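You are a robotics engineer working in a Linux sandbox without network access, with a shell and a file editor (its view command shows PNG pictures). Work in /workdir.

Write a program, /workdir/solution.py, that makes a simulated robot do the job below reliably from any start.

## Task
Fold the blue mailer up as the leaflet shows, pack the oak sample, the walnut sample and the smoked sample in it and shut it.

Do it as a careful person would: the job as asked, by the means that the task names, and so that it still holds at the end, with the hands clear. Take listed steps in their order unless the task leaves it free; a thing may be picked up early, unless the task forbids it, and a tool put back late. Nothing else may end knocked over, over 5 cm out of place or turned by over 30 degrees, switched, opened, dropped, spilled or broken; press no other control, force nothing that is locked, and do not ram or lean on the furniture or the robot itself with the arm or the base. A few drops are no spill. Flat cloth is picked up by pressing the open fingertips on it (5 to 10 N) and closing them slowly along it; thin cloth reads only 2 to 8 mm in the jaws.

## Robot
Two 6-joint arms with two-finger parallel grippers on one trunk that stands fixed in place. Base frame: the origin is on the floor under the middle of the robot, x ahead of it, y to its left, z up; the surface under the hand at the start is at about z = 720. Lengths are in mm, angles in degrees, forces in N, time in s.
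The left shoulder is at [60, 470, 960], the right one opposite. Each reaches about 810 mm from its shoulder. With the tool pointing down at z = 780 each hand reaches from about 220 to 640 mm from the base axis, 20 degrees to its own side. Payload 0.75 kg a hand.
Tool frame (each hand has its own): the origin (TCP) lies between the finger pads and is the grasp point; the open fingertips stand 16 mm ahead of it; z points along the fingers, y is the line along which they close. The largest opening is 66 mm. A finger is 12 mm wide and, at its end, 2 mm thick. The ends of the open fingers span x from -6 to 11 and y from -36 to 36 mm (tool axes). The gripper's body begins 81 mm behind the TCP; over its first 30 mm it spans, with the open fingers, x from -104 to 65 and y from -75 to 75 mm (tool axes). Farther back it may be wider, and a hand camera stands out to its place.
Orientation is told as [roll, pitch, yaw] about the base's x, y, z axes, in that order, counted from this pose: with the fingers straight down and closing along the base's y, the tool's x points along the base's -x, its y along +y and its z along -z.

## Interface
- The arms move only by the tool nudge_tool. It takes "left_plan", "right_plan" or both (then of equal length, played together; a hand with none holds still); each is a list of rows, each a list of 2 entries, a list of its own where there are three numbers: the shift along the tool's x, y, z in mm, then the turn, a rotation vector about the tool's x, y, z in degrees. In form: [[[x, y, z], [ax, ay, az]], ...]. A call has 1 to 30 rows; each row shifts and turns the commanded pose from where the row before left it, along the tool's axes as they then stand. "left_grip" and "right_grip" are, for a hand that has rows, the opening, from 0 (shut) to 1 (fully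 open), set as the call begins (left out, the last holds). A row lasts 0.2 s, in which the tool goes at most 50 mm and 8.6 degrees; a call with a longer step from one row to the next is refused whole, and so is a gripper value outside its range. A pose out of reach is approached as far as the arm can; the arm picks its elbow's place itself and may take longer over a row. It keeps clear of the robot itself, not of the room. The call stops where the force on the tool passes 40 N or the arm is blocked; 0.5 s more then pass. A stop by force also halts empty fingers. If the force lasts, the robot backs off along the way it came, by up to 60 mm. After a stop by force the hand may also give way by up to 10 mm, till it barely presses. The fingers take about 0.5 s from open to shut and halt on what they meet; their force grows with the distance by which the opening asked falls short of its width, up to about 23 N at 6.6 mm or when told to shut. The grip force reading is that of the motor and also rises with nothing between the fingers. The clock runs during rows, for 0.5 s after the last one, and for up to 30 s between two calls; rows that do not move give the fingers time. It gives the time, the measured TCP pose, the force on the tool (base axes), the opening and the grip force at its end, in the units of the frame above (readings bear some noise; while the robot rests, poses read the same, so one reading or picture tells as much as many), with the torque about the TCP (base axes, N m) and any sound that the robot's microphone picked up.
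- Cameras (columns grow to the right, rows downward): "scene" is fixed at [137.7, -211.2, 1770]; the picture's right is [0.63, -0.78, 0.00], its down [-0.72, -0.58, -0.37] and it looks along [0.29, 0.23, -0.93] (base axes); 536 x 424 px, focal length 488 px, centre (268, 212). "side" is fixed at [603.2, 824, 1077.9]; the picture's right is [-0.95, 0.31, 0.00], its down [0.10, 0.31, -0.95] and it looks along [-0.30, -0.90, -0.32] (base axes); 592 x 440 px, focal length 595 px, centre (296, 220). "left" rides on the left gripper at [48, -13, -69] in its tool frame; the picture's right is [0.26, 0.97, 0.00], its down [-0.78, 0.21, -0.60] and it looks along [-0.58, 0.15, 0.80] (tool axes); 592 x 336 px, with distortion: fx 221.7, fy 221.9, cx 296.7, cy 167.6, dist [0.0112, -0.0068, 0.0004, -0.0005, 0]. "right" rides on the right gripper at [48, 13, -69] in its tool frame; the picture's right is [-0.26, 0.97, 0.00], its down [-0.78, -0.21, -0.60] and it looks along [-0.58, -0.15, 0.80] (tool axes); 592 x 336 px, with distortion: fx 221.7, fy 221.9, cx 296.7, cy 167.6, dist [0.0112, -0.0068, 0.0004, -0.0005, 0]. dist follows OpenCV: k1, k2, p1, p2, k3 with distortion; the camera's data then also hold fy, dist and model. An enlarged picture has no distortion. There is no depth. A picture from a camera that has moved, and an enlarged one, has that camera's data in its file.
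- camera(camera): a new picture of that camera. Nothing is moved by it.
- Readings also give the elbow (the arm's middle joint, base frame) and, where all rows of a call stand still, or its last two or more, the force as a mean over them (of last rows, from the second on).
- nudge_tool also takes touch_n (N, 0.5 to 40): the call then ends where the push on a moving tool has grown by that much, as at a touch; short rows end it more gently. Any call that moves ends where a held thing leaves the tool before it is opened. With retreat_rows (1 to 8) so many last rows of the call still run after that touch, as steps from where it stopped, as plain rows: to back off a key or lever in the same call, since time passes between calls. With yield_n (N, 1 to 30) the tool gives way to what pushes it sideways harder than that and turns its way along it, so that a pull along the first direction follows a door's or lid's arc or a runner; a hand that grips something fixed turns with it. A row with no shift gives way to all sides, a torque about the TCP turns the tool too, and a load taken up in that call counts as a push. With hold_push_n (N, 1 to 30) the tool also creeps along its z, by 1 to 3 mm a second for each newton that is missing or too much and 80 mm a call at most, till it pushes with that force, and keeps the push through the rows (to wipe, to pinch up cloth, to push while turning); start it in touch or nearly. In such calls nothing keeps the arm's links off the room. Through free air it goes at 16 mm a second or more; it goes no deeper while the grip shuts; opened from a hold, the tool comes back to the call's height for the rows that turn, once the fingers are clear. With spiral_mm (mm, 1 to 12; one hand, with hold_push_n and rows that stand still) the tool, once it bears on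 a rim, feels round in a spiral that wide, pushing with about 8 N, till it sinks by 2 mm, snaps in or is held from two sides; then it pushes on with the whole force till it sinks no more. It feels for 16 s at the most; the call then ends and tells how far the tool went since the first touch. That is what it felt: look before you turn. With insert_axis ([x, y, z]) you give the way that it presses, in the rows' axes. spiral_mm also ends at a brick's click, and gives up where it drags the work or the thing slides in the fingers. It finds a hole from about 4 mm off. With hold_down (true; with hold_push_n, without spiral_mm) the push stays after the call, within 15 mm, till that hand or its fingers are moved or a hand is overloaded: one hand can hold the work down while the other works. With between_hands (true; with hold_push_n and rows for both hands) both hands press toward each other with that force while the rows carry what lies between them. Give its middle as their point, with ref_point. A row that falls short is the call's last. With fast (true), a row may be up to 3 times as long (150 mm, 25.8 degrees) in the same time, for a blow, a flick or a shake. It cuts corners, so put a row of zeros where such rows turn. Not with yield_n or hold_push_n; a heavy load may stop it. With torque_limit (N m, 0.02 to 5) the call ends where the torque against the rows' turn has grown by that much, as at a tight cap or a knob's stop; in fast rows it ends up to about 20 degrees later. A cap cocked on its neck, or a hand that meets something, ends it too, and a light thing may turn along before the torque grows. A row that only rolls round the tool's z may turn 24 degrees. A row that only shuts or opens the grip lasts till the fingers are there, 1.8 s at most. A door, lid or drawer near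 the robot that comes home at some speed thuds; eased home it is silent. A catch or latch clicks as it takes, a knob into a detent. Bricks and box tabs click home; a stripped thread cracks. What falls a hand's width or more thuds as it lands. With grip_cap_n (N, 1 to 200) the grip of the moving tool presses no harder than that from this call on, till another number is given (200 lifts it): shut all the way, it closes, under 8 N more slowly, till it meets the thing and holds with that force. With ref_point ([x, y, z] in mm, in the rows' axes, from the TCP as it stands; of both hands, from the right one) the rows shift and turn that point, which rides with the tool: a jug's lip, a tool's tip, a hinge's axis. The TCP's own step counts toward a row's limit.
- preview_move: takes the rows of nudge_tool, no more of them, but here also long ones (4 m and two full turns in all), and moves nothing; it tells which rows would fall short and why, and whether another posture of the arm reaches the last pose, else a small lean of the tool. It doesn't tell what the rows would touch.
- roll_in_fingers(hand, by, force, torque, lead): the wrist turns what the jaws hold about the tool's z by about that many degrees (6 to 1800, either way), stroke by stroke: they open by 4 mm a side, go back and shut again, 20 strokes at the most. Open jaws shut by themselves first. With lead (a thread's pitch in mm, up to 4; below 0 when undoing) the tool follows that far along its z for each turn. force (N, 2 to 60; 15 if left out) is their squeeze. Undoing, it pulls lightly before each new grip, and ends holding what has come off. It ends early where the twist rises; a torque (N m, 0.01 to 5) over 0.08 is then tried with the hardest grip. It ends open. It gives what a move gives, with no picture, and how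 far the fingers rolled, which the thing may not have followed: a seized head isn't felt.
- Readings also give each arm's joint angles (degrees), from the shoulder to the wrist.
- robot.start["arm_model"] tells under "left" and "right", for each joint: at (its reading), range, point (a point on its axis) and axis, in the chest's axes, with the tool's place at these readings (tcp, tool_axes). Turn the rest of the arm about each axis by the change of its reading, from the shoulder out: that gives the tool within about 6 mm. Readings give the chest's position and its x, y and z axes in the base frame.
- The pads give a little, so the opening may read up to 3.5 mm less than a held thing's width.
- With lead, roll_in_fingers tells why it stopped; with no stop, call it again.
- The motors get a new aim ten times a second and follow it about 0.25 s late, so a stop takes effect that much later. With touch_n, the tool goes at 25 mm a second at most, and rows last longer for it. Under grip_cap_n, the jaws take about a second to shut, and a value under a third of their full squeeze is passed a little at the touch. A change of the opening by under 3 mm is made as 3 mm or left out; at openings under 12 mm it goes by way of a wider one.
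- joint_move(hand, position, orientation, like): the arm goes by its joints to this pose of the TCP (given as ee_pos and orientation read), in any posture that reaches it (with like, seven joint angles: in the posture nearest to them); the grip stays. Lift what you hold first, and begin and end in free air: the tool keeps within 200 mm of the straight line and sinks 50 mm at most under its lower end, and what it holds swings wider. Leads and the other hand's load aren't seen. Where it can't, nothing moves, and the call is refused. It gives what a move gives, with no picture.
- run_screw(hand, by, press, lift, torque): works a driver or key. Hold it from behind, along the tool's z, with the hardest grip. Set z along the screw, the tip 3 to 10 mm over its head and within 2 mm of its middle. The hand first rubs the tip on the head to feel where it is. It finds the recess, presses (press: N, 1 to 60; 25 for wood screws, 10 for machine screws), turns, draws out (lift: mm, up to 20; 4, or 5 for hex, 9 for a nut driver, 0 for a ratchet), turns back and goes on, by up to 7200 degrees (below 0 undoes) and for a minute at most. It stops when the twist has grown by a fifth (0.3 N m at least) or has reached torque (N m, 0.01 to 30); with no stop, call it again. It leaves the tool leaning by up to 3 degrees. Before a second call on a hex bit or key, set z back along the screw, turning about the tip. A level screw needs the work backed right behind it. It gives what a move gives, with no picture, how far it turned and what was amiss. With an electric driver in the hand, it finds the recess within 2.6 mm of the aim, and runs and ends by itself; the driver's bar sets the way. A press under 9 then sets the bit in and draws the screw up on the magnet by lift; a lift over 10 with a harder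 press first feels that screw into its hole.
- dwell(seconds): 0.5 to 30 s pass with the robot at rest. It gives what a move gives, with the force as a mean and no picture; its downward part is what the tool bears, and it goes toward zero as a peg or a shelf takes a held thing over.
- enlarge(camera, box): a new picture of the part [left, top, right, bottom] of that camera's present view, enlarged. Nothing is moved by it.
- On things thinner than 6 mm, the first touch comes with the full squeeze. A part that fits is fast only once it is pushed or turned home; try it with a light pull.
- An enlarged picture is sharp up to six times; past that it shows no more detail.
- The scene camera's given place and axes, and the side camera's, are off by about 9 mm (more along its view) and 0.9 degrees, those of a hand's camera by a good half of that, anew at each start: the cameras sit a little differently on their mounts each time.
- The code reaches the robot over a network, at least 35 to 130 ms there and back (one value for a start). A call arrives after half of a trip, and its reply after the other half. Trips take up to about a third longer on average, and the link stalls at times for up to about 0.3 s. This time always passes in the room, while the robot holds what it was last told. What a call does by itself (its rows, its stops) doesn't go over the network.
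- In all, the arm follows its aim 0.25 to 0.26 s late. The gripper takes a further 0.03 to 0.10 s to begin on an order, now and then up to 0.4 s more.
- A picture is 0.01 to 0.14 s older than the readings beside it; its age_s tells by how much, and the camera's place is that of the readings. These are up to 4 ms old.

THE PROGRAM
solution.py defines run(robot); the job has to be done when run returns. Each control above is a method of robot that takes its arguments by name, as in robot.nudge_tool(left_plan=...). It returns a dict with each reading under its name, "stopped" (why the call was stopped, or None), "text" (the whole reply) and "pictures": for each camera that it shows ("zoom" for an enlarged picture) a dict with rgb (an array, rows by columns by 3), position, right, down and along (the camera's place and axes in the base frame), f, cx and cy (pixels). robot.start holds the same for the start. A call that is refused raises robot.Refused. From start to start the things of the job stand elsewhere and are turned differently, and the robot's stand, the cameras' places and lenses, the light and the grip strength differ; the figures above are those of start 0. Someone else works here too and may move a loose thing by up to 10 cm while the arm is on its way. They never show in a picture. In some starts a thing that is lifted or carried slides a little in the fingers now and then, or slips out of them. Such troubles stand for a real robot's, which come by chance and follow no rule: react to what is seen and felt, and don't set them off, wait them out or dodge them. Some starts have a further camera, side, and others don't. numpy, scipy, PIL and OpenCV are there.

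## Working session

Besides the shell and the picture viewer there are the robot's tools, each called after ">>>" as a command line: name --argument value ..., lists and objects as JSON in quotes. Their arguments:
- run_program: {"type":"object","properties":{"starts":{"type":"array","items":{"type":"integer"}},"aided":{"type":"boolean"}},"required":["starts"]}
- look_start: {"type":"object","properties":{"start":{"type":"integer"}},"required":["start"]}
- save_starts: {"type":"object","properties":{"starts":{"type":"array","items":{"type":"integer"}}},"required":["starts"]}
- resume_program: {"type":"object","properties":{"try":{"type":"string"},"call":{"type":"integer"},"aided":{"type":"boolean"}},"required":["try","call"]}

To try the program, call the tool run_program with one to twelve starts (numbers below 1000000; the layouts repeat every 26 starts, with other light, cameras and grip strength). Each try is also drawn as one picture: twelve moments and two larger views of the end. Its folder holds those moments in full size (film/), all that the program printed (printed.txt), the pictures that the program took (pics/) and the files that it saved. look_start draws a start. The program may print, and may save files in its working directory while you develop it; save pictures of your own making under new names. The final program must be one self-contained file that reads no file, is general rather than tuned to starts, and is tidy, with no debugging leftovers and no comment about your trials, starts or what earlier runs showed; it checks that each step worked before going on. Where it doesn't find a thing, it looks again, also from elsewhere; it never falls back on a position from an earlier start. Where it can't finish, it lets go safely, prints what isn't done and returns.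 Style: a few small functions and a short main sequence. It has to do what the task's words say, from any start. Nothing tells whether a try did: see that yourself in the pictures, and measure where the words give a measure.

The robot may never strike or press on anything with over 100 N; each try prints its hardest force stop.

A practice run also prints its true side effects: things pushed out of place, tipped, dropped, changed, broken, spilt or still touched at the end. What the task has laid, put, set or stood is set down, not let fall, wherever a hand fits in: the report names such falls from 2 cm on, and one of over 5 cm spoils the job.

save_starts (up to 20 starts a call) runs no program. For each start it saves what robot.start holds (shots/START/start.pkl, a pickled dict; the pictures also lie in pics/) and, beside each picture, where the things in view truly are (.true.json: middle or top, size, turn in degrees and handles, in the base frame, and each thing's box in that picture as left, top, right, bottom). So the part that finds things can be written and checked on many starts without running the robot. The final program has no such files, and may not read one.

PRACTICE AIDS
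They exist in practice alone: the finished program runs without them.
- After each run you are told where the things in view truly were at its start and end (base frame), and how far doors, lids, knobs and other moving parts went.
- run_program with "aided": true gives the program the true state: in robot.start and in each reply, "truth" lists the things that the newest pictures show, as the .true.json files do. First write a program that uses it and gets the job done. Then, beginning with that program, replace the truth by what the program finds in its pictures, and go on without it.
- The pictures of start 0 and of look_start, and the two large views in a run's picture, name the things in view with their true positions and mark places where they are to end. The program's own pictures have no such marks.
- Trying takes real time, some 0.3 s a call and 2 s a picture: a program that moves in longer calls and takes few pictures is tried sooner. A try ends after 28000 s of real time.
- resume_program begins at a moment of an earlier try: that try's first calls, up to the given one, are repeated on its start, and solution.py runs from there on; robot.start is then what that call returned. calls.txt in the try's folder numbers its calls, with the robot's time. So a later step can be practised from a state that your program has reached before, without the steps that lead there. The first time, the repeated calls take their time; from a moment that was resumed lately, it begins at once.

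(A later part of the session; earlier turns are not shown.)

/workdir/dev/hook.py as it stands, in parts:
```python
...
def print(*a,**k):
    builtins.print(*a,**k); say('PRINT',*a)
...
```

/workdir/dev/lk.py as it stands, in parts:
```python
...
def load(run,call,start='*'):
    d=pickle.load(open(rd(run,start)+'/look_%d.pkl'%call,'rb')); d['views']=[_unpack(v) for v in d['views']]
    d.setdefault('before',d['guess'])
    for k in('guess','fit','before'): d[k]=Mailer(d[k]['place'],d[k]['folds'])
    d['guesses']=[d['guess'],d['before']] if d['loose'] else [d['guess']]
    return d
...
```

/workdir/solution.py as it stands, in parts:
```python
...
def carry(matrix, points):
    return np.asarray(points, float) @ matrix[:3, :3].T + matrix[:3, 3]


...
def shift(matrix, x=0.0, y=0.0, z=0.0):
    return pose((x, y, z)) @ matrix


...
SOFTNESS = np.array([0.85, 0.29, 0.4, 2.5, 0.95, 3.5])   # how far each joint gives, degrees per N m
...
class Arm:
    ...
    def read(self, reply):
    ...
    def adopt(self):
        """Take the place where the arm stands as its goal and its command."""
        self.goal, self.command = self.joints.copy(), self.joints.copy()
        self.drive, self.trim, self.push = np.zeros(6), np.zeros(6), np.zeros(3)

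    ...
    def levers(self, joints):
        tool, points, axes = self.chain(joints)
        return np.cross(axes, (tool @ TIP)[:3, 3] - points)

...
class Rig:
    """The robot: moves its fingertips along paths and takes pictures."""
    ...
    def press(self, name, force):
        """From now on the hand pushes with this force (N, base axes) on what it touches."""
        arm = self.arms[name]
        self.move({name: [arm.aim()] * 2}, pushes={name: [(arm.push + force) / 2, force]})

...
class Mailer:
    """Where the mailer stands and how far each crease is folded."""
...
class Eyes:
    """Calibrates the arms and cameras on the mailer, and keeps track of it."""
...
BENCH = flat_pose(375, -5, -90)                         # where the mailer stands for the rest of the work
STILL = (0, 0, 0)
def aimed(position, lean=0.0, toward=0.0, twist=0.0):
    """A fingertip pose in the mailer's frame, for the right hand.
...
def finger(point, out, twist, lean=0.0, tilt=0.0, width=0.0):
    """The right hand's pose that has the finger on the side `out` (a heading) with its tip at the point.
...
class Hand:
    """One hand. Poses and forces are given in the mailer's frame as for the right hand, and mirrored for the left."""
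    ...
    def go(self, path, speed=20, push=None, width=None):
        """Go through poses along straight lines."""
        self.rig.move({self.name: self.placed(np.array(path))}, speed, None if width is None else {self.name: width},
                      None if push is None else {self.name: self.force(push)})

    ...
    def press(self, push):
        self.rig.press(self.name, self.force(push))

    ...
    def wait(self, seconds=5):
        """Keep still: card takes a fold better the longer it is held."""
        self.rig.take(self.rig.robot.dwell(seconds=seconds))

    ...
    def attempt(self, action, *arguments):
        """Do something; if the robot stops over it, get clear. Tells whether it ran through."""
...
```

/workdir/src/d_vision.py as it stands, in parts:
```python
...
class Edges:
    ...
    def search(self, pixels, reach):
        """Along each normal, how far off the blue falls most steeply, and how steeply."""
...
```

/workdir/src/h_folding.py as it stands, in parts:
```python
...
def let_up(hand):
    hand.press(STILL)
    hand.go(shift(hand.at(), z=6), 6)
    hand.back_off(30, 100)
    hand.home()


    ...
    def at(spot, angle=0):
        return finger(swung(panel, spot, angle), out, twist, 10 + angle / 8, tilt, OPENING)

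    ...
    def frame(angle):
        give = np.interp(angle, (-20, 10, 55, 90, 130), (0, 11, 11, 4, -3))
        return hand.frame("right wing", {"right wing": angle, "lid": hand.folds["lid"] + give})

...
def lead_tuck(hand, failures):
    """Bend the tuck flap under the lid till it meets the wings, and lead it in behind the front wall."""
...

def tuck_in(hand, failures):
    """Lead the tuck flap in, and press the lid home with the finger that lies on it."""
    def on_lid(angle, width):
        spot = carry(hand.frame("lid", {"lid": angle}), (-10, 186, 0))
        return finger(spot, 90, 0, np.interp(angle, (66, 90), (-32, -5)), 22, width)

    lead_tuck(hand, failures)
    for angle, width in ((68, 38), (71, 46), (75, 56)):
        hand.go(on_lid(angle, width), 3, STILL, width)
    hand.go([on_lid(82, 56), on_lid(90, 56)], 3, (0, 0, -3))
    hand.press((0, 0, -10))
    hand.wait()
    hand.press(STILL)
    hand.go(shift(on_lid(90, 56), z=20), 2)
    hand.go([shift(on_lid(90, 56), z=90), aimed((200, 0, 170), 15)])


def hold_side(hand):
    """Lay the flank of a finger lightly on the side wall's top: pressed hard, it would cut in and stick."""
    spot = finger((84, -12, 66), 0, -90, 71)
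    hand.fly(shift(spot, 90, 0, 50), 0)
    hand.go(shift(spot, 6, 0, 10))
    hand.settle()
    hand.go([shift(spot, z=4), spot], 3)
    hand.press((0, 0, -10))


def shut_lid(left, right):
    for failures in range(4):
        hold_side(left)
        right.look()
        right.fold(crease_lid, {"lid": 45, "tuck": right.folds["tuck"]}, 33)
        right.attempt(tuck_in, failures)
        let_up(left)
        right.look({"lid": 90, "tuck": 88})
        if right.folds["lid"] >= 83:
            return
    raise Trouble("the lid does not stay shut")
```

```bash
cd /workdir && python3 - <<'E'
p='src/h_folding.py'
s=open(p).read()
old=s[s.index("def tuck_in(hand, failures):"):s.index("def hold_side(hand):")]
new='''def tuck_in(hand, failures):
    """Lead the tuck flap in, and press the lid home with the finger that lies on it. The finger stays there."""
    def on_lid(angle, width):
        spot = carry(hand.frame("lid", {"lid": angle}), (-10, 186, 0))
        return finger(spot, 90, 0, np.interp(angle, (66, 90), (-32, -5)), 22, width)

    lead_tuck(hand, failures)
    for angle, width in ((68, 38), (71, 46), (75, 56)):
        hand.go(on_lid(angle, width), 3, STILL, width)
    hand.go([on_lid(82, 56), on_lid(90, 56)], 3, (0, 0, -3))
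    hand.press((0, 0, -10))
    hand.wait()


def leave_lid(hand):
    hand.press(STILL)
    here = hand.at()
    hand.go(shift(here, z=20), 2)
    hand.go([shift(here, z=90), aimed((200, 0, 170), 15)])


'''
s=s.replace(old,new)
s=s.replace('''        right.attempt(tuck_in, failures)
        let_up(left)
''','''        pinned = right.attempt(tuck_in, failures)
        let_up(left)                                    # first, so that the box cannot come along with it
        if pinned:
            leave_lid(right)
''')
open(p,'w').write(s)
E
cat > dev/stuck.py <<'E'

# ---- dev: stuck holder test
import pickle
from PIL import Image
class P:
    def __init__(s, r): s._r=r; s.start=pickle.load(open('/workdir/shots/175/start.pkl','rb')); s.Refused=r.Refused
    def __getattr__(s,k):
        def f(**kw):
            r=getattr(s._r,k)(**kw)
            if k=='nudge_tool':
                print('LR'['right_plan' in kw], r['left_ee_pos'], r['left_contact_force'], r['right_ee_pos'], r['right_contact_force'], r['stopped'])
                t={x['name']:x for x in s._r.camera(camera='scene').get('truth',[])}
                print('     ',*[(n[12:],np.round(t[n]['centre'],1).tolist(),t[n].get('now')) for n in ('blue mailer lid','blue mailer left wall top','blue mailer right wall top') if n in t])
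            return r
        return f
def run(robot):
    eyes=Eyes(Rig(P(robot))); left,right=Hand('left',eyes),Hand('right',eyes); left.other,right.other=right,left
    eyes.mailer=Mailer(BENCH)
    for a in eyes.rig.arms.values():
        a.read(robot.start); a.adopt(); a.push=np.array([0,0,-10.]); a.command=a.command+SOFTNESS*(a.levers(a.joints)@a.push)/1000
    TEST(left,right)
def TEST(left,right):
    let_up(left); leave_lid(right)
E
cat src/*.py dev/stuck.py > solution.py; python3 -m py_compile solution.py
```

```text
(no output)
```

>>> resume_program --try "075_start175" --call 754 --aided true

```text
start 175: the program ran to its end; ended at 1760 s after 16 calls; force stops 0; side effects: none; picture: runs/078_start175/film.png
truly, at the start (base frame, mm): blue mailer middle [353.0, -101.0, 721.0], turned -71.0 degrees; oak sample middle [386.0, 350.0, 728.0], turned -41.0 degrees; blue mailer inside top [356.0, -100.0, 723.0], turned -71.0 degrees; walnut sample middle [463.0, 143.0, 728.0], turned 143.0 degrees; smoked sample middle [610.0, -227.0, 728.0], turned -12.0 degrees; blue mailer right outer wall middle [391.0, -214.0, 721.0], turned to -0.0 degrees (shut 90.0, open 0.0); blue mailer right wall top middle [401.0, -246.0, 721.0], turned to -0.0 degrees (shut 90.0, open 0.0); blue mailer right front ear middle [311.0, -229.0, 721.0], turned to -0.0 degrees (shut 90.0, open 0.0); blue mailer right back ear middle [463.0, -178.0, 721.0], turned to 0.0 degrees (shut 90.0, open 0.0); blue mailer left inner wall middle [293.0, 75.0, 721.0], turned to -0.0 degrees (shut 90.0, open 0.0); blue mailer right inner wall middle [412.0, -277.0, 721.0], turned to -0.0 degrees (shut 90.0, open 0.0); blue mailer front wall middle [275.0, -127.0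, 721.0], turned to 0.0 degrees (shut 90.0, open 0.0); blue mailer left wall top middle [304.0, 44.0, 721.0], turned to -0.0 degrees (shut 90.0, open 0.0); blue mailer back wall middle [431.0, -75.0, 721.0], turned to -0.0 degrees (shut 90.0, open 0.0); blue mailer left outer wall middle [315.0, 12.0, 721.0], turned to -0.0 degrees (shut 90.0, open 0.0); blue mailer left back ear middle [395.0, 26.0, 721.0], turned to 0.0 degrees (shut 90.0, open 0.0)
truly, at the end (base frame, mm): blue mailer middle [371.0, -4.0, 721.0], turned -94.0 degrees; oak sample middle [376.0, 27.0, 731.0], turned 173.0 degrees; blue mailer inside top [375.0, -4.0, 723.0], turned -94.0 degrees; walnut sample middle [370.0, -28.0, 731.0], turned 176.0 degrees; smoked sample middle [375.0, -3.0, 747.0], turned -5.0 degrees; blue mailer right wall top middle [365.0, -89.0, 783.0], turned to 81.4 degrees (shut 90.0, open 0.0); blue mailer right outer wall middle [365.0, -92.0, 752.0], turned to 89.6 degrees (shut 90.0, open 0.0); blue mailer right inner wall middle [366.0, -85.0, 754.0], turned to 97.9 degrees (shut 90.0, open 0.0); blue mailer right lid wing middle [367.0, -80.0, 758.0], turned to 92.4 degrees (shut 90.0, open 0.0); blue mailer right back ear middle [394.0, -91.0, 750.0], turned to 89.5 degrees (shut 90.0, open 0.0); blue mailer right front ear middle [336.0, -87.0, 751.0], turned to 89.4 degrees (shut 90.0, open 0.0); blue mailer left wall top middle [377.0, 81.0, 783.0], turned to 84.8 degrees (shut 90.0, open 0.0); blue mailer left outer wall middle [377.0, 84.0, 752.0], turned to 89.6 degrees (shut 90.0, open 0.0); blue mailer left front ear middle [348.0, 83.0, 751.0], turned to 89.4 degrees (shut 90.0, open 0.0); blue mailer left inner wall middle [377.0, 77.0, 753.0], turned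 to 94.5 degrees (shut 90.0, open 0.0); blue mailer left lid wing middle [378.0, 73.0, 758.0], turned to 89.0 degrees (shut 90.0, open 0.0)
truly, parts that move: blue mailer right outer wall turns from 90 (shut) to 0 (open) degrees: -0 at the start, -0 to 90.4 on the way, 89.6 at the end; blue mailer right wall top turns from 90 (shut) to 0 (open) degrees: -0 at the start, -0.2 to 98.5 on the way, 81.4 at the end; blue mailer right front ear turns from 90 (shut) to 0 (open) degrees: -0 at the start, -29.5 to 157.6 on the way, 89.4 at the end; blue mailer right back ear turns from 90 (shut) to 0 (open) degrees: 0 at the start, -30.8 to 152.7 on the way, 89.5 at the end; blue mailer left inner wall turns from 90 (shut) to 0 (open) degrees: -0 at the start, -0 to 109.6 on the way, 94.5 at the end; blue mailer right inner wall turns from 90 (shut) to 0 (open) degrees: -0 at the start, -0 to 108.9 on the way, 97.9 at the end; blue mailer front wall turns from 90 (shut) to 0 (open) degrees: 0 at the start, 0 to 149.1 on the way, 89.2 at the end; blue mailer left wall top turns from 90 (shut) to 0 (open) degrees: -0 at the start, -0.8 to 97.4 on the way, 84.8 at the end
L [384.6, 99.7, 792.1] [1.6, 0.6, -1.9] [325.3, -0.9, 791.3] [-3.8, -4.3, 16.6] None
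      ('lid', [373.0, -7.0, 780.0], 91.5) ('left wall top', [380.0, 77.0, 783.0], 84.8)
L [383.9, 100.6, 792.0] [8.4, -5.4, -13.8] [324.9, -0.6, 791.4] [-2.0, -3.3, 16.2] None
      ('lid', [373.0, -7.0, 780.0], 91.5) ('left wall top', [380.0, 78.0, 783.0], 84.8)
L [383.7, 100.7, 792.0] [7.9, -5.1, -14.1] [324.9, -0.5, 791.4] [-2.8, -3.1, 16.0] None
      ('lid', [373.0, -6.0, 780.0], 91.5) ('left wall top', [379.0, 79.0, 783.0], 84.8)
L [382.6, 127.5, 824.9] [4.9, -3.7, -7.2] [323.7, 1.3, 791.2] [-2.4, -2.1, 15.1] None
      ('lid', [371.0, -4.0, 780.0], 91.5) ('left wall top', [377.0, 81.0, 783.0], 84.8)
L [356.8, 256.9, 897.3] [5.1, -2.1, -2.9] [323.8, 1.3, 791.2] [-1.5, -1.3, 15.8] None
      ('lid', [371.0, -4.0, 780.0], 91.5) ('left wall top', [377.0, 81.0, 783.0], 84.8) ('right wall top', [365.0, -89.0, 783.0], 81.4)
R [357.1, 257.2, 897.3] [5.3, -2.9, -2.1] [323.6, 1.8, 791.8] [-1.2, -1.8, 3.5] None
      ('lid', [372.0, -4.0, 780.0], 91.5) ('left wall top', [377.0, 81.0, 783.0], 84.8) ('right wall top', [365.0, -89.0, 783.0], 81.4)
R [357.1, 257.1, 897.6] [4.3, -1.4, -1.7] [322.5, 3.0, 804.9] [0.5, -0.8, -5.2] None
      ('lid', [372.0, -4.0, 780.0], 91.5) ('left wall top', [377.0, 81.0, 783.0], 84.8) ('right wall top', [365.0, -89.0, 783.0], 81.4)
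R [357.1, 257.0, 897.8] [4.9, -1.5, -1.9] [370.2, -204.5, 901.9] [6.8, 5.2, -2.0] None
      ('left wall top', [377.0, 81.0, 783.0], 84.8) ('right wall top', [365.0, -89.0, 783.0], 81.4)
```

```bash
cd /workdir && cat src/*.py > solution.py; grep -H "lift front" runs/07[0235]_*/printed.txt | cut -c1-330; for f in $(ls runs/05[7-9]_*/all.txt runs/06*_*/all.txt 2>/dev/null | head -40); do grep -l "catch_edge" $f; done | head -30
```

```text
runs/070_start122/printed.txt:lift front: stopped in row 8 (left hand): the force on the tool passed its limit at 40 N (the readings are from after the stop); the commanded pose is now the measured one
runs/073_start160/printed.txt:lift front: stopped in row 8 (left hand): the force on the tool passed its limit at 40 N (the readings are from after the stop); the commanded pose is now the measured one
runs/073_start161/printed.txt:lift front: stopped in row 8 (left hand): the force on the tool passed its limit at 40 N (the readings are from after the stop); the commanded pose is now the measured one
runs/075_start172/printed.txt:lift front: stopped in row 8 (left hand): the force on the tool passed its limit at 40 N (the readings are from after the stop); the commanded pose is now the measured one
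runs/075_start179/printed.txt:lift front: stopped in row 8 (left hand): the force on the tool passed its limit at 40 N (the readings are from after the stop); the commanded pose is now the measured one
runs/057_start37/all.txt
runs/057_start39/all.txt
runs/057_start41/all.txt
runs/057_start43/all.txt
runs/057_start44/all.txt
runs/057_start45/all.txt
runs/057_start47/all.txt
runs/057_start48/all.txt
runs/057_start49/all.txt
runs/057_start50/all.txt
runs/057_start51/all.txt
runs/059_start46/all.txt
runs/059_start52/all.txt
runs/059_start53/all.txt
runs/059_start54/all.txt
runs/059_start56/all.txt
runs/059_start57/all.txt
runs/059_start58/all.txt
runs/059_start59/all.txt
runs/059_start60/all.txt
runs/059_start61/all.txt
runs/059_start62/all.txt
runs/059_start64/all.txt
runs/068_start63/all.txt
runs/068_start65/all.txt
runs/068_start66/all.txt
runs/068_start67/all.txt
runs/068_start69/all.txt
runs/068_start70/all.txt
runs/068_start71/all.txt
```

```bash
cd /workdir && python3 - <<'E'
import glob,re,numpy as np
rows=[]
for f in sorted(glob.glob('runs/05[7-9]_*/all.txt')+glob.glob('runs/06*_*/all.txt')):
    L=open(f).read().split('\n')
    idx=[i for i,l in enumerate(L) if ' lift_front:' in l]
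    if not idx: continue
    i=idx[0]; seg=L[i-6:i+2]
    out=[]
    for l in seg:
        m=re.search(r'L. at(\S+) err(\S+) push(\S+) F(\S+)',l); out.append(np.linalg.norm(eval(m.group(4))))
    print(f[5:17],np.round(out).astype(int))
E
f=runs/068_start63/all.txt; n=$(grep -n " lift_front:" $f | head -1 | cut -d: -f1); sed -n "$((n-20)),$((n+4))p" $f | cut -c1-200
```

```text
057_start37/ [25 25 25 26 26 26 25 26]
057_start39/ [22 21 22 22 22 22 22 23]
057_start41/ [26 26 26 25 25 25 26 26]
057_start43/ [24 24 25 25 25 25 25 26]
057_start44/ [28 28 28 29 29 28 29 29]
057_start45/ [28 27 27 29 28 28 28 27]
057_start47/ [25 24 23 25 25 24 25 24]
057_start48/ [23 24 25 26 26 26 25 25]
057_start49/ [25 23 23 23 23 23 23 22]
057_start50/ [24 23 24 24 24 24 25 23]
057_start51/ [24 25 23 25 24 25 25 24]
059_start46/ [32 32 29 31 29 30 28 28]
059_start52/ [26 26 25 26 27 26 26 26]
059_start53/ [22 22 22 23 23 22 22 23]
059_start54/ [25 24 26 26 27 26 25 26]
059_start56/ [26 25 25 27 25 25 26 27]
059_start57/ [27 26 25 26 26 26 26 25]
059_start58/ [25 24 24 26 25 25 25 26]
059_start59/ [25 24 25 25 25 25 24 24]
059_start60/ [26 25 26 26 26 26 27 27]
059_start61/ [24 25 26 25 25 25 26 25]
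059_start62/ [27 26 27 27 27 28 27 27]
059_start64/ [22 22 23 23 23 23 24 24]
068_start63/ [25 24 26 26 25 25 23 24]
068_start65/ [23 22 23 23 22 22 22 24]
068_start66/ [25 25 27 27 27 27 26 27]
068_start67/ [26 27 27 27 27 25 27 28]
068_start69/ [23 25 25 24 25 24 25 24]
068_start70/ [27 26 28 27 27 26 27 28]
068_start71/ [25 25 25 24 25 25 26 25]
068_start72/ [25 24 25 25 25 24 25 24]
068_start73/ [23 24 24 24 24 24 25 24]
068_start74/ [24 24 24 25 25 25 25 26]
068_start75/ [23 25 26 25 25 24 24 26]
068_start76/ [24 25 25 26 26 25 26 25]
#182 t389 hold_down:1329 | L* at[7,26,13] err[-0.6,-0.0,-1.2] push[0,0,0] F[8,7,-6] w35.7 | R  at[262,-25,160] err[0.3,-2.1,0.1] push[0,0,0] F[-2,4,-1] w66.1
#183 t390 hold_down:1329 | L* at[8,26,14] err[-0.3,-0.0,-0.1] push[0,0,0] F[8,8,-6] w35.7 | R  at[262,-25,160] err[0.3,-2.1,0.1] push[0,0,0] F[-2,4,-1] w66.1
#184 t391 _go2:1991 | L* at[9,27,8] err[1.0,0.9,2.7] push[0,0,0] F[-6,-8,8] w35.7 | R  at[262,-25,160] err[0.4,-2.1,0.2] push[0,0,0] F[-2,5,-2] w66.1
#185 t392 hold_down:1331 | L* at[9,27,8] err[1.3,1.0,2.2] push[0,0,-16] F[-1,-5,23] w35.7 | R  at[262,-25,160] err[0.4,-2.2,0.2] push[0,0,0] F[-2,4,-3] w66.1
#186 t393 hold_down:1332 | L* at[9,27,8] err[1.2,0.6,2.2] push[0,-4,-16] F[1,1,23] w35.7 | R  at[262,-25,160] err[0.5,-2.2,0.2] push[0,0,0] F[-3,4,-2] w66.1
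#189 t400 catch_edge:1429 | L  at[8,26,8] err[1.0,0.1,2.4] push[0,-4,-16] F[7,9,23] w35.7 | R* at[26,-81,80] err[9.5,6.9,1.4] push[0,0,0] F[7,-3,2] w66.1
#190 t401 catch_edge:1429 | L  at[8,26,8] err[0.9,0.0,2.4] push[0,-4,-16] F[8,9,22] w35.7 | R* at[18,-86,78] err[1.9,1.6,0.1] push[0,0,0] F[6,-1,2] w66.1
#191 t403 _go2:1991 | L  at[8,26,8] err[0.9,0.0,2.4] push[0,-4,-16] F[7,9,22] w35.7 | R* at[19,-88,15] err[2.3,-0.2,0.3] push[0,0,0] F[7,-3,4] w66.1
#192 t404 catch_edge:1431 | L  at[8,26,8] err[0.9,0.0,2.4] push[0,-4,-16] F[6,10,22] w35.7 | R* at[17,-85,15] err[0.0,2.4,0.2] push[0,0,0] F[5,-2,4] w66.1
#193 t404 catch_edge:1431 | L  at[8,26,8] err[0.9,-0.1,2.4] push[0,-4,-16] F[7,9,22] w35.7 | R* at[18,-87,13] err[1.1,0.7,-1.9] push[0,0,0] F[4,-2,3] w66.1
#194 t405 catch_edge:1431 | L  at[7,26,8] err[0.8,-0.1,2.4] push[0,-4,-16] F[7,9,22] w35.7 | R* at[18,-88,13] err[1.6,-0.1,-2.2] push[0,0,0] F[-4,3,-6] w66.1
#195 t406 catch_edge:1431 | L  at[7,26,8] err[0.8,-0.1,2.4] push[0,-4,-16] F[7,9,23] w35.7 | R* at[17,-88,15] err[0.4,-0.5,-0.1] push[0,0,0] F[-4,2,-6] w66.1
#196 t407 _go2:1991 | L  at[7,26,8] err[0.7,-0.1,2.3] push[0,-4,-16] F[6,9,22] w35.7 | R* at[17,-88,10] err[0.5,-0.3,1.9] push[0,0,0] F[11,-5,9] w66.1
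#197 t408 catch_edge:1433 | L  at[7,26,8] err[0.7,-0.1,2.3] push[0,-4,-16] F[6,9,21] w35.7 | R* at[17,-88,10] err[0.2,-0.4,1.8] push[0,0,-4] F[6,-3,16] w65.7
#198 t410 _go2:1991 | L  at[7,26,8] err[0.7,-0.2,2.3] push[0,-4,-16] F[6,9,23] w35.7 | R* at[17,-81,10] err[0.5,-0.3,0.0] push[0,9,-2] F[7,-14,7] w66.1
#199 t414 _go2:1991 | L  at[7,26,8] err[0.6,-0.1,2.3] push[0,-4,-16] F[4,8,22] w35.3 | R* at[17,-68,52] err[0.8,-1.4,-0.3] push[0,9,-3] F[1,-11,-2] w66.1
#200 t415 _go2:1991 | L  at[7,26,8] err[0.6,-0.2,2.3] push[0,-4,-16] F[4,8,24] w35.3 | R* at[17,-81,26] err[0.2,-1.7,-1.1] push[0,0,0] F[6,-4,4] w66.1
#201 t417 _go2:1991 | L  at[7,26,8] err[0.5,-0.2,2.4] push[0,-4,-16] F[6,8,24] w35.3 | R* at[18,-94,13] err[2.0,0.9,1.1] push[0,0,0] F[6,-4,4] w66.1
#202 t419 _go2:1991 | L  at[7,25,8] err[0.5,-0.3,2.4] push[0,-4,-16] F[5,6,24] w35.3 | R* at[18,-78,11] err[1.6,-2.1,-1.0] push[0,0,0] F[6,-5,3] w66.1
#203 t422 _go2:1991 | L  at[7,25,8] err[0.5,-0.3,2.3] push[0,-4,-16] F[4,7,24] w35.3 | R* at[49,-10,59] err[-2.8,-1.4,4.0] push[0,3,-1] F[4,-8,4] w66.1
#204 t428 lift_front:1474 | L  at[7,25,8] err[0.7,-0.3,2.3] push[0,-4,-16] F[3,6,22] w35.3 | R  at[49,-8,59] err[-3.1,-0.2,3.6] push[0,3,-1] F[2,-7,4] w66.1
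#205 t430 _go2:1991 | L  at[7,25,8] err[0.7,-0.4,2.3] push[0,-4,-16] F[3,6,23] w35.3 | R* at[45,-53,44] err[1.6,1.0,0.0] push[0,0,0] F[6,-3,3] w66.1
#206 t432 _go2:1991 | L  at[7,25,8] err[0.7,-0.4,2.3] push[0,-4,-16] F[4,6,24] w35.3 | R* at[73,-59,114] err[-0.1,-0.9,-0.4] push[0,0,0] F[-5,4,-5] w66.1
#207 t432 let_up:1336 | L* at[9,27,8] err[2.0,1.8,2.9] push[0,0,0] F[-8,-9,8] w35.7 | R  at[74,-60,114] err[0.5,-1.1,-0.3] push[0,0,0] F[-6,4,-5] w66.1
#208 t434 _go2:1991 | L* at[7,27,9] err[-1.3,-0.8,-5.2] push[0,0,0] F[2,0,-6] w35.7 | R  at[74,-60,114] err[0.9,-1.2,-0.2] push[0,0,0] F[-6,3,-5] w66.1
```

```bash
cd /workdir && for r in 075_start172 075_start179 073_start160 073_start161 070_start122; do echo $r; python3 - "$r" <<'E'
import sys
L=[l.split() for l in open(f'runs/{sys.argv[1]}/calls.txt') if l[0].isdigit()]
t=0;o=[]
for l in L:
    n=int(l[0]); tt=float(l[1])
    if 150<n<290: o.append('%d:%s%.1f'%(n,{'nudge_tool':'','camera':'c','enlarge':'e','dwell':'D'}[l[3]],tt-t))
    t=tt
print(' '.join(o))
E
done; ls runs/075_start172/pics | grep png | sed -n 30,70p | tr '\n' ' '
```

```text
075_start172
151:1.0 152:2.3 153:6.7 154:3.6 155:3.1 156:1.7 157:6.7 158:D5.6 159:4.3 160:2.6 161:1.1 162:1.0 163:1.1 164:2.4 165:5.9 166:2.7 167:c0.1 168:5.1 169:c0.2 170:5.3 171:e0.1 172:c2.3 173:e0.2 174:6.9 175:1.2 176:1.5 177:1.1 178:1.1 179:c0.1 180:e0.2 181:7.3 182:0.9 183:1.5 184:0.8 185:0.8 186:0.9 187:0.8 188:0.9 189:1.3 190:1.0 191:2.3 192:6.6 193:3.7 194:3.1 195:1.6 196:6.7 197:D5.7 198:4.3 199:2.6 200:1.1 201:1.1 202:1.0 203:2.5 204:5.8 205:2.7 206:c0.1 207:5.2 208:c0.2 209:5.1 210:e0.1 211:c2.0 212:e0.2 213:4.6 214:1.4 215:0.9 216:0.9 217:1.2 218:4.7 219:1.9 220:4.2 221:c0.1 222:e0.2 223:7.3 224:0.9 225:1.2 226:1.0 227:0.9 228:0.9 229:0.8 230:0.9 231:1.5 232:1.0 233:1.1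 234:c0.1 235:e0.2 236:7.4 237:1.4 238:0.9 239:0.9 240:0.8 241:1.1 242:0.8 243:1.3 244:1.1 245:2.2 246:1.0 247:1.1 248:1.4 249:1.1 250:2.3 251:2.2 252:4.7 253:1.1 254:1.0 255:1.1 256:2.5 257:6.6 258:c0.2 259:5.1 260:c0.1 261:5.3 262:e0.1 263:c1.3 264:e0.2 265:7.3 266:0.8 267:1.3 268:0.9 269:0.8 270:1.5 271:1.1 272:1.0 273:c0.2 274:e0.1 275:7.3 276:1.4 277:1.0 278:1.0 279:0.9 280:0.8 281:0.9 282:1.3 283:1.0 284:2.3 285:3.0 286:1.9 287:2.1 288:1.6 289:3.7
075_start179
151:c0.1 152:c0.1 153:7.6 154:1.2 155:c0.3 156:e0.0 157:5.4 158:1.4 159:0.8 160:0.7 161:1.2 162:4.6 163:1.8 164:3.9 165:c0.1 166:e0.0 167:6.7 168:1.2 169:0.8 170:0.8 171:0.8 172:0.7 173:1.4 174:0.9 175:1.0 176:c0.0 177:e0.1 178:7.1 179:1.3 180:0.8 181:0.7 182:0.8 183:0.8 184:0.7 185:1.2 186:0.9 187:2.2 188:6.6 189:3.5 190:3.0 191:1.6 192:6.6 193:D5.5 194:4.2 195:2.7 196:1.0 197:0.9 198:1.0 199:2.3 200:6.0 201:2.6 202:c0.0 203:5.0 204:c0.1 205:5.0 206:e0.0 207:c2.6 208:e0.0 209:4.9 210:1.3 211:0.8 212:0.7 213:1.2 214:4.6 215:1.8 216:4.0 217:c0.0 218:e0.1 219:7.2 220:1.0 221:1.2 222:0.7 223:0.8 224:0.8 225:0.7 226:1.4 227:0.9 228:1.0 229:c0.0 230:e0.1 231:7.0 232:1.3 233:0.8 234:0.7 235:0.8 236:1.1 237:1.0 238:2.0 239:1.0 240:1.0 241:1.3 242:1.0 243:2.1 244:2.2 245:4.6 246:0.9 247:1.0 248:1.0 249:2.3 250:6.7 251:c0.0 252:5.0 253:c0.0 254:5.0 255:e0.1 256:c1.1 257:e0.0 258:7.1 259:0.8 260:1.2 261:0.7 262:0.7 263:1.4 264:1.0 265:0.9 266:c0.1 267:e0.0 268:7.2 269:1.4 270:0.8 271:0.7 272:1.2 273:0.9 274:2.2 275:3.0 276:1.7 277:2.0 278:1.6 279:3.6 280:D5.5 281:2.0 282:1.3 283:1.0 284:0.9 285:1.0 286:2.4 287:6.5 288:4.6 289:c0.1
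073_start160
151:1.0 152:c0.1 153:e0.1 154:7.1 155:0.8 156:1.4 157:0.8 158:0.8 159:0.8 160:0.8 161:0.8 162:1.2 163:1.0 164:2.2 165:6.6 166:3.6 167:3.1 168:1.6 169:6.7 170:D5.5 171:4.3 172:2.6 173:1.0 174:1.0 175:1.0 176:2.3 177:5.9 178:2.6 179:c0.1 180:5.0 181:c0.1 182:5.0 183:e0.1 184:c2.3 185:e0.1 186:4.8 187:1.4 188:0.8 189:1.3 190:4.9 191:1.8 192:4.0 193:c0.1 194:e0.1 195:4.4 196:1.5 197:1.0 198:1.2 199:3.2 200:1.8 201:4.2 202:c0.1 203:e0.1 204:7.2 205:0.8 206:1.2 207:0.8 208:0.8 209:0.8 210:0.8 211:0.9 212:1.4 213:1.1 214:1.1 215:c0.1 216:e0.1 217:7.1 218:1.4 219:0.8 220:1.2 221:1.1 222:2.2 223:3.0 224:1.8 225:2.1 226:1.6 227:3.7 228:D5.6 229:2.0 230:1.4 231:1.0 232:1.0 233:1.0 234:2.4 235:6.6 236:4.6 237:c0.1 238:5.0 239:c0.1 240:5.0 241:e0.1 242:c1.1 243:e0.1 244:7.2 245:0.7 246:1.3 247:0.8 248:0.8 249:0.7 250:0.8 251:0.8 252:1.4 253:1.0 254:1.0 255:c0.1 256:e0.1 257:7.2 258:1.3 259:1.0 260:1.2 261:1.0 262:2.1 263:1.1 264:1.0 265:1.4 266:1.0 267:2.2 268:2.2 269:4.6 270:1.0 271:1.1 272:1.0 273:2.4 274:6.6 275:c0.1 276:5.0 277:c0.1 278:5.0 279:e0.1 280:c1.1 281:e0.1 282:7.2 283:0.8 284:1.2 285:0.8 286:1.0 287:0.8 288:1.0 289:1.4
073_start161
151:4.2 152:c0.1 153:e0.1 154:4.9 155:1.7 156:0.8 157:0.8 158:1.4 159:3.1 160:1.8 161:4.0 162:c0.1 163:e0.1 164:6.8 165:1.2 166:0.9 167:0.9 168:0.9 169:0.8 170:0.8 171:1.4 172:1.1 173:1.0 174:c0.1 175:e0.1 176:7.3 177:0.9 178:1.4 179:0.8 180:1.2 181:1.0 182:2.5 183:6.6 184:3.7 185:3.2 186:1.6 187:6.6 188:D5.6 189:4.3 190:2.6 191:1.0 192:1.0 193:1.0 194:2.5 195:5.8 196:2.6 197:c0.1 198:5.1 199:c0.1 200:5.0 201:e0.1 202:c2.3 203:e0.1 204:4.9 205:1.4 206:0.8 207:0.8 208:1.2 209:4.7 210:1.8 211:4.1 212:c0.1 213:e0.1 214:7.2 215:0.8 216:1.2 217:1.0 218:0.8 219:1.0 220:0.8 221:0.8 222:1.6 223:1.0 224:1.1 225:c0.1 226:e0.1 227:7.2 228:1.4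 229:1.0 230:1.0 231:0.8 232:0.9 233:1.0 234:1.2 235:1.0 236:2.2 237:3.1 238:1.8 239:2.0 240:1.6 241:3.8 242:D5.6 243:2.0 244:1.4 245:1.1 246:1.0 247:1.0 248:2.4 249:6.7 250:4.6 251:c0.2 252:5.1 253:c0.1 254:5.0 255:e0.1 256:c1.2 257:e0.1 258:7.2 259:0.9 260:1.3 261:1.4 262:1.0 263:1.0 264:c0.1 265:e0.2 266:7.1 267:1.4 268:0.9 269:0.8 270:0.8 271:1.2 272:1.0 273:2.3 274:1.0 275:1.0 276:1.4 277:1.0 278:2.3 279:2.2 280:4.6 281:1.1 282:1.0 283:1.0 284:2.5 285:6.6 286:1.0 287:c0.2 288:5.0 289:c0.1
070_start122
151:6.6 152:1.2 153:0.7 154:0.8 155:0.9 156:1.0 157:1.3 158:1.0 159:1.0 160:c0.0 161:e0.1 162:7.1 163:1.4 164:1.4 165:0.7 166:0.8 167:1.1 168:1.0 169:2.2 170:6.6 171:3.5 172:3.0 173:1.6 174:6.7 175:D5.5 176:4.2 177:2.6 178:0.9 179:1.0 180:1.0 181:2.1 182:5.8 183:2.8 184:c0.0 185:5.0 186:c0.1 187:4.9 188:e0.1 189:c2.1 190:e0.1 191:4.6 192:1.4 193:0.8 194:0.8 195:0.7 196:0.8 197:0.9 198:1.2 199:4.6 200:1.8 201:3.9 202:c0.1 203:e0.0 204:7.2 205:0.7 206:1.2 207:0.7 208:0.8 209:0.8 210:0.7 211:0.8 212:1.3 213:1.0 214:1.0 215:c0.0 216:e0.1 217:7.1 218:0.8 219:1.3 220:0.8 221:0.8 222:0.7 223:0.8 224:0.7 225:1.2 226:0.9 227:2.2 228:3.0 229:1.7 230:2.0 231:1.6 232:3.6 233:D5.6 234:1.9 235:1.6 236:0.9 237:1.0 238:1.0 239:2.3 240:6.7 241:4.6 242:c0.0 243:5.0 244:c0.1 245:5.0 246:e0.0 247:c1.2 248:e0.1 249:4.3 250:1.4 251:0.7 252:0.8 253:0.8 254:1.2 255:3.0 256:1.9 257:3.9 258:c0.1 259:e0.1 260:7.1 261:0.8 262:1.2 263:0.7 264:1.0 265:0.7 266:0.8 267:0.8 268:1.3 269:1.0 270:0.9 271:c0.1 272:e0.0 273:7.2 274:1.3 275:0.8 276:0.7 277:1.2 278:0.9 279:2.1 280:0.9 281:1.0 282:1.3 283:1.0 284:2.2 285:2.1 286:4.6 287:1.0 288:0.9 289:1.0
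095_scene.png 096_left.png 097_right.png 105_left.png 107_left.png 128_left.png 129_zoom.png 133_scene.png 134_left.png 135_right.png 138_right.png 139_zoom.png 151_right.png 152_zoom.png 162_right.png 163_zoom.png 172_right.png 173_zoom.png 202_right.png 204_right.png 207_zoom.png 208_right.png 209_zoom.png 215_right.png 216_zoom.png 245_right.png 247_right.png 249_zoom.png 250_right.png 251_zoom.png 261_right.png 262_zoom.png 275_right.png 276_zoom.png 300_right.png 302_right.png 305_zoom.png 306_right.png 307_zoom.png 316_right.png 317_zoom.png 
```

```bash
cd /workdir && python3 - <<'E'
import glob,re
for d in sorted(glob.glob('runs/07[0235]_start*')):
    L=[l.split() for l in open(d+'/calls.txt') if l[0].isdigit()]
    T=[float(l[1]) for l in L]; dt=[b-a for a,b in zip([0]+T,T)]; K=[l[3] for l in L]
    back=front=0
    for i,k in enumerate(K):
        if k=='dwell' and i<400:
            p=dt[i-5:i]
            if abs(p[0]-6.6)<.4 and abs(p[1]-3.6)<.4 and abs(p[4]-6.6)<.4: back+=1
            if abs(p[0]-3.0)<.4 and abs(p[1]-1.8)<.4 and abs(p[4]-3.7)<.4: front+=1
    stops=open(d+'/printed.txt').read().count('lift front')
    print(d[5:].replace('_start','/'),'b%d f%d+%d n%d'%(back,front,stops,len(L)),end=' | ')
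E
```

```text
070/120 b1 f1+0 n765 | 070/121 b1 f1+0 n861 | 070/122 b1 f2+1 n869 | 070/123 b1 f1+0 n759 | 070/124 b1 f1+0 n823 | 070/125 b1 f1+0 n780 | 070/126 b1 f1+0 n781 | 070/127 b2 f1+0 n946 | 070/128 b0 f0+0 n200 | 070/129 b2 f1+0 n788 | 070/130 b1 f1+0 n729 | 070/131 b1 f1+0 n770 | 072/144 b1 f1+0 n800 | 072/145 b1 f1+0 n750 | 072/146 b1 f1+0 n785 | 072/147 b1 f1+0 n807 | 072/148 b1 f1+0 n814 | 072/149 b1 f1+0 n763 | 072/150 b1 f1+0 n834 | 072/151 b1 f2+0 n850 | 072/152 b1 f1+0 n734 | 072/153 b1 f1+0 n790 | 072/154 b1 f1+0 n780 | 072/155 b1 f1+0 n768 | 073/156 b1 f1+0 n712 | 073/157 b2 f2+0 n841 | 073/158 b1 f1+0 n772 | 073/159 b1 f1+0 n759 | 073/160 b1 f2+1 n854 | 073/161 b1 f2+1 n892 | 073/162 b2 f1+0 n800 | 073/163 b1 f1+0 n764 | 073/164 b1 f1+0 n809 | 073/165 b1 f1+0 n763 | 073/166 b1 f2+0 n836 | 073/167 b1 f1+0 n740 | 075/168 b1 f1+0 n822 | 075/169 b1 f1+0 n751 | 075/170 b2 f1+0 n805 | 075/171 b1 f1+0 n779 | 075/172 b2 f1+1 n850 | 075/173 b1 f1+0 n823 | 075/174 b1 f1+0 n805 | 075/175 b1 f1+0 n773 | 075/176 b2 f1+0 n848 | 075/177 b1 f1+0 n807 | 075/178 b1 f1+0 n735 | 075/179 b1 f2+1 n909 | 
```

```bash
cd /workdir && python3 - <<'E'
p='src/h_folding.py'
s=open(p).read()
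s=s.replace('''        let_up(left)                                    # first, so that the box cannot come along with it
''','''        let_up(left)
''').replace('''def shut_lid(left, right):
''','''def shut_lid(left, right):
    """The left hand leaves while the right one still pins the box, which then cannot come along with it."""
''')
open(p,'w').write(s)
E
cat src/*.py > solution.py && python3 -m py_compile solution.py && cp solution.py dev/solution_v4.py && diff dev/solution_v3.py solution.py
```

```text
1806c1806
<     """Lead the tuck flap in, and press the lid home with the finger that lies on it."""
---
>     """Lead the tuck flap in, and press the lid home with the finger that lies on it. The finger stays there."""
1816a1817,1819
> 
> 
> def leave_lid(hand):
1818,1819c1821,1823
<     hand.go(shift(on_lid(90, 56), z=20), 2)
<     hand.go([shift(on_lid(90, 56), z=90), aimed((200, 0, 170), 15)])
---
>     here = hand.at()
>     hand.go(shift(here, z=20), 2)
>     hand.go([shift(here, z=90), aimed((200, 0, 170), 15)])
1832a1837
>     """The left hand leaves while the right one still pins the box, which then cannot come along with it."""
1837c1842
<         right.attempt(tuck_in, failures)
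---
>         pinned = right.attempt(tuck_in, failures)
1838a1844,1845
>         if pinned:
>             leave_lid(right)
```

>>> run_program --starts '[180,181,182,183,184,185,186,187,188,189,190,191]' --aided false

```text
start 180: the program ran to its end; ended at 1808 s after 753 calls; force stops 0; side effects: none; picture: runs/079_start180/film.png
truly, at the start (base frame, mm): blue mailer middle [324.0, 86.0, 721.0], turned -93.0 degrees; oak sample middle [454.0, 368.0, 728.0], turned -174.0 degrees; blue mailer inside top [328.0, 86.0, 723.0], turned -93.0 degrees; walnut sample middle [522.0, 271.0, 728.0], turned 99.0 degrees; smoked sample middle [393.0, -269.0, 728.0], turned -93.0 degrees; blue mailer left inner wall middle [334.0, 272.0, 721.0], turned to -0.0 degrees (shut 90.0, open 0.0); blue mailer left wall top middle [332.0, 239.0, 721.0], turned to -0.0 degrees (shut 90.0, open 0.0); blue mailer left back ear middle [410.0, 189.0, 721.0], turned to 0.0 degrees (shut 90.0, open 0.0); blue mailer left outer wall middle [330.0, 205.0, 721.0], turned to -0.0 degrees (shut 90.0, open 0.0); blue mailer left lid wing middle [491.0, 176.0, 721.0], turned to 0.0 degrees (shut 90.0, open 0.0); blue mailer left front ear middle [249.0, 198.0, 721.0], turned to -0.0 degrees (shut 90.0, open 0.0); blue mailer right wall top middle [316.0, -67.0, 721.0], turned to -0.0 degrees (shut 90.0, open 0.0); blue mailer right outer wall middle [317.0, -33.0, 721.0], turned to -0.0 degrees (shut 90.0, open 0.0); blue mailer back wall middle [406.0, 82.0, 721.0], turned to -0.0 degrees (shut 90.0, open 0.0); blue mailer right front ear middle [238.0, -17.0, 721.0], turned to -0.0 degrees (shut 90.0, open 0.0); blue mailer right inner wall middle [314.0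, -100.0, 721.0], turned to -0.0 degrees (shut 90.0, open 0.0)
truly, at the end (base frame, mm): blue mailer middle [380.0, -4.0, 721.0], turned -92.0 degrees; oak sample middle [382.0, 24.0, 731.0], turned -4.0 degrees; blue mailer inside top [384.0, -4.0, 723.0], turned -92.0 degrees; walnut sample middle [380.0, -30.0, 731.0], turned -3.0 degrees; smoked sample middle [377.0, -2.0, 747.0], turned -3.0 degrees; blue mailer left wall top middle [383.0, 81.0, 782.0], turned to 94.8 degrees (shut 90.0, open 0.0); blue mailer right wall top middle [376.0, -89.0, 783.0], turned to 81.5 degrees (shut 90.0, open 0.0); blue mailer left outer wall middle [383.0, 84.0, 752.0], turned to 89.6 degrees (shut 90.0, open 0.0); blue mailer left front ear middle [354.0, 82.0, 751.0], turned to 89.4 degrees (shut 90.0, open 0.0); blue mailer left inner wall middle [383.0, 77.0, 752.0], turned to 84.5 degrees (shut 90.0, open 0.0); blue mailer left lid wing middle [384.0, 72.0, 758.0], turned to 91.1 degrees (shut 90.0, open 0.0); blue mailer right outer wall middle [376.0, -92.0, 752.0], turned to 89.6 degrees (shut 90.0, open 0.0); blue mailer left back ear middle [411.0, 80.0, 750.0], turned to 89.5 degrees (shut 90.0, open 0.0); blue mailer right front ear middle [347.0, -88.0, 751.0], turned to 89.5 degrees (shut 90.0, open 0.0); blue mailer right inner wall middle [377.0, -85.0, 754.0], turned to 97.7 degrees (shut 90.0, open 0.0); blue mailer right lid wing middle [378.0, -79.0, 758.0], turned to 96.2 degrees (shut 90.0, open 0.0)
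truly, parts that move: blue mailer left inner wall turns from 90 (shut) to 0 (open) degrees: -0 at the start, -0 to 109 on the way, 84.5 at the end; blue mailer left wall top turns from 90 (shut) to 0 (open) degrees: -0 at the start, -0.7 to 97.1 on the way, 94.8 at the end; blue mailer left back ear turns from 90 (shut) to 0 (open) degrees: 0 at the start, -33.3 to 154.8 on the way, 89.5 at the end; blue mailer left outer wall turns from 90 (shut) to 0 (open) degrees: -0 at the start, -0.7 to 90.4 on the way, 89.6 at the end; blue mailer left lid wing turns from 90 (shut) to 0 (open) degrees: 0 at the start, 0 to 156.3 on the way, 91.1 at the end; blue mailer left front ear turns from 90 (shut) to 0 (open) degrees: -0 at the start, -29.5 to 142.4 on the way, 89.4 at the end; blue mailer right wall top turns from 90 (shut) to 0 (open) degrees: -0 at the start, -0.2 to 98.3 on the way, 81.5 at the end; blue mailer right outer wall turns from 90 (shut) to 0 (open) degrees: -0 at the start, -0 to 90.4 on the way, 89.6 at the end
The mailer is folded, packed and shut.

start 181: the program ran to its end; ended at 1928 s after 851 calls; force stops 1, the hardest at 40 N; side effects: none; picture: runs/079_start181/film.png
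truly, at the start (base frame, mm): blue mailer middle [312.0, -28.0, 721.0], turned -84.0 degrees; oak sample middle [549.0, 376.0, 728.0], turned 162.0 degrees; blue mailer inside top [316.0, -27.0, 723.0], turned -84.0 degrees; walnut sample middle [514.0, 273.0, 728.0], turned 127.0 degrees; smoked sample middle [447.0, -216.0, 728.0], turned -90.0 degrees; blue mailer right outer wall middle [324.0, -146.0, 721.0], turned to -0.0 degrees (shut 90.0, open 0.0); blue mailer right back ear middle [403.0, -126.0, 721.0], turned to 0.0 degrees (shut 90.0, open 0.0); blue mailer right wall top middle [327.0, -180.0, 721.0], turned to -0.0 degrees (shut 90.0, open 0.0); blue mailer back wall middle [393.0, -19.0, 721.0], turned to -0.0 degrees (shut 90.0, open 0.0); blue mailer right front ear middle [242.0, -143.0, 721.0], turned to -0.0 degrees (shut 90.0, open 0.0); blue mailer right inner wall middle [330.0, -212.0, 721.0], turned to -0.0 degrees (shut 90.0, open 0.0); blue mailer front wall middle [230.0, -36.0, 721.0], turned to 0.0 degrees (shut 90.0, open 0.0); blue mailer right lid wing middle [483.0, -110.0, 721.0], turned to 0.0 degrees (shut 90.0, open 0.0); blue mailer lid middle [473.0, -11.0, 721.0], turned to -0.0 degrees (shut 90.0, open 0.0); blue mailer left inner wall middle [293.0, 157.0, 721.0], turned to -0.0 degrees (shut 90.0, open 0.0); blue mailer left wall top middle [296.0, 125.0, 721.0], turned to -0.0 degrees (shut 90.0, open 0.0)
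truly, at the end (base frame, mm): blue mailer middle [365.0, -3.0, 721.0], turned -93.0 degrees; oak sample middle [365.0, 24.0, 731.0], turned 176.0 degrees; blue mailer inside top [369.0, -3.0, 723.0], turned -93.0 degrees; walnut sample middle [364.0, -30.0, 731.0], turned 177.0 degrees; smoked sample middle [369.0, -3.0, 747.0], turned -3.0 degrees; blue mailer left wall top middle [370.0, 82.0, 783.0], turned to 87.4 degrees (shut 90.0, open 0.0); blue mailer right wall top middle [361.0, -88.0, 783.0], turned to 80.4 degrees (shut 90.0, open 0.0); blue mailer left outer wall middle [370.0, 86.0, 752.0], turned to 89.5 degrees (shut 90.0, open 0.0); blue mailer left front ear middle [341.0, 84.0, 751.0], turned to 89.4 degrees (shut 90.0, open 0.0); blue mailer right outer wall middle [361.0, -91.0, 752.0], turned to 89.6 degrees (shut 90.0, open 0.0); blue mailer left inner wall middle [370.0, 78.0, 753.0], turned to 92.0 degrees (shut 90.0, open 0.0); blue mailer left lid wing middle [371.0, 73.0, 758.0], turned to 92.3 degrees (shut 90.0, open 0.0); blue mailer right inner wall middle [361.0, -84.0, 754.0], turned to 98.8 degrees (shut 90.0, open 0.0); blue mailer left back ear middle [398.0, 81.0, 750.0], turned to 89.5 degrees (shut 90.0, open 0.0); blue mailer right front ear middle [332.0, -86.0, 751.0], turned to 89.4 degrees (shut 90.0, open 0.0); blue mailer right lid wing middle [363.0, -80.0, 758.0], turned to 89.0 degrees (shut 90.0, open 0.0)
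truly, parts that move: blue mailer right outer wall turns from 90 (shut) to 0 (open) degrees: -0 at the start, -0 to 90.4 on the way, 89.6 at the end; blue mailer right back ear turns from 90 (shut) to 0 (open) degrees: 0 at the start, -43 to 145.7 on the way, 89.5 at the end; blue mailer right wall top turns from 90 (shut) to 0 (open) degrees: -0 at the start, -0.2 to 99.1 on the way, 80.4 at the end; blue mailer back wall turns from 90 (shut) to 0 (open) degrees: -0 at the start, -0 to 152.2 on the way, 88.1 at the end; blue mailer right front ear turns from 90 (shut) to 0 (open) degrees: -0 at the start, -27.8 to 143.3 on the way, 89.4 at the end; blue mailer right inner wall turns from 90 (shut) to 0 (open) degrees: -0 at the start, -0 to 111.1 on the way, 98.8 at the end; blue mailer front wall turns from 90 (shut) to 0 (open) degrees: 0 at the start, 0 to 148.6 on the way, 89.3 at the end; blue mailer right lid wing turns from 90 (shut) to 0 (open) degrees: 0 at the start, -14.9 to 149.9 on the way, 89 at the end
lift front: stopped in row 7 (left hand): the force on the tool passed its limit at 40 N (the readings are from after the stop); the commanded pose is now the measured one
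The mailer is folded, packed and shut.

start 182: the program ran to its end; ended at 1725 s after 726 calls; force stops 0; side effects: none; picture: runs/079_start182/film.png
truly, at the start (base frame, mm): blue mailer middle [249.0, 25.0, 721.0], turned -79.0 degrees; oak sample middle [539.0, 302.0, 728.0], turned 167.0 degrees; blue mailer inside top [253.0, 25.0, 723.0], turned -79.0 degrees; walnut sample middle [531.0, 206.0, 728.0], turned 27.0 degrees; smoked sample middle [434.0, -335.0, 728.0], turned -165.0 degrees; blue mailer right back ear middle [349.0, -65.0, 721.0], turned to 0.0 degrees (shut 90.0, open 0.0); blue mailer right outer wall middle [273.0, -92.0, 721.0], turned to -0.0 degrees (shut 90.0, open 0.0); blue mailer right wall top middle [279.0, -125.0, 721.0], turned to -0.0 degrees (shut 90.0, open 0.0); blue mailer right lid wing middle [428.0, -41.0, 721.0], turned to 0.0 degrees (shut 90.0, open 0.0); blue mailer right inner wall middle [286.0, -158.0, 721.0], turned to -0.0 degrees (shut 90.0, open 0.0); blue mailer back wall middle [330.0, 41.0, 721.0], turned to -0.0 degrees (shut 90.0, open 0.0); blue mailer lid middle [409.0, 56.0, 721.0], turned to -0.0 degrees (shut 90.0, open 0.0); blue mailer right front ear middle [192.0, -97.0, 721.0], turned to -0.0 degrees (shut 90.0, open 0.0); blue mailer front wall middle [169.0, 9.0, 721.0], turned to 0.0 degrees (shut 90.0, open 0.0); blue mailer left back ear middle [307.0, 146.0, 721.0], turned to 0.0 degrees (shut 90.0, open 0.0); blue mailer tuck flap middle [484.0, 71.0, 721.0], turned to -0.0 degrees (shut 90.0, open 0.0)
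truly, at the end (base frame, mm): blue mailer middle [383.0, 2.0, 721.0], turned -92.0 degrees; oak sample middle [385.0, 29.0, 731.0], turned 176.0 degrees; blue mailer inside top [387.0, 2.0, 723.0], turned -92.0 degrees; walnut sample middle [383.0, -23.0, 731.0], turned 175.0 degrees; smoked sample middle [385.0, 0.0, 747.0], turned 1.0 degrees; blue mailer left wall top middle [385.0, 87.0, 782.0], turned to 92.1 degrees (shut 90.0, open 0.0); blue mailer right wall top middle [381.0, -84.0, 783.0], turned to 81.3 degrees (shut 90.0, open 0.0); blue mailer left outer wall middle [385.0, 90.0, 752.0], turned to 89.6 degrees (shut 90.0, open 0.0); blue mailer left front ear middle [356.0, 88.0, 751.0], turned to 89.4 degrees (shut 90.0, open 0.0); blue mailer left inner wall middle [385.0, 83.0, 753.0], turned to 87.2 degrees (shut 90.0, open 0.0); blue mailer left lid wing middle [386.0, 78.0, 758.0], turned to 92.5 degrees (shut 90.0, open 0.0); blue mailer right outer wall middle [380.0, -87.0, 752.0], turned to 89.6 degrees (shut 90.0, open 0.0); blue mailer left back ear middle [413.0, 86.0, 750.0], turned to 89.5 degrees (shut 90.0, open 0.0); blue mailer right front ear middle [351.0, -83.0, 751.0], turned to 89.5 degrees (shut 90.0, open 0.0); blue mailer right inner wall middle [381.0, -80.0, 754.0], turned to 97.9 degrees (shut 90.0, open 0.0); blue mailer right lid wing middle [382.0, -75.0, 758.0], turned to 90.0 degrees (shut 90.0, open 0.0)
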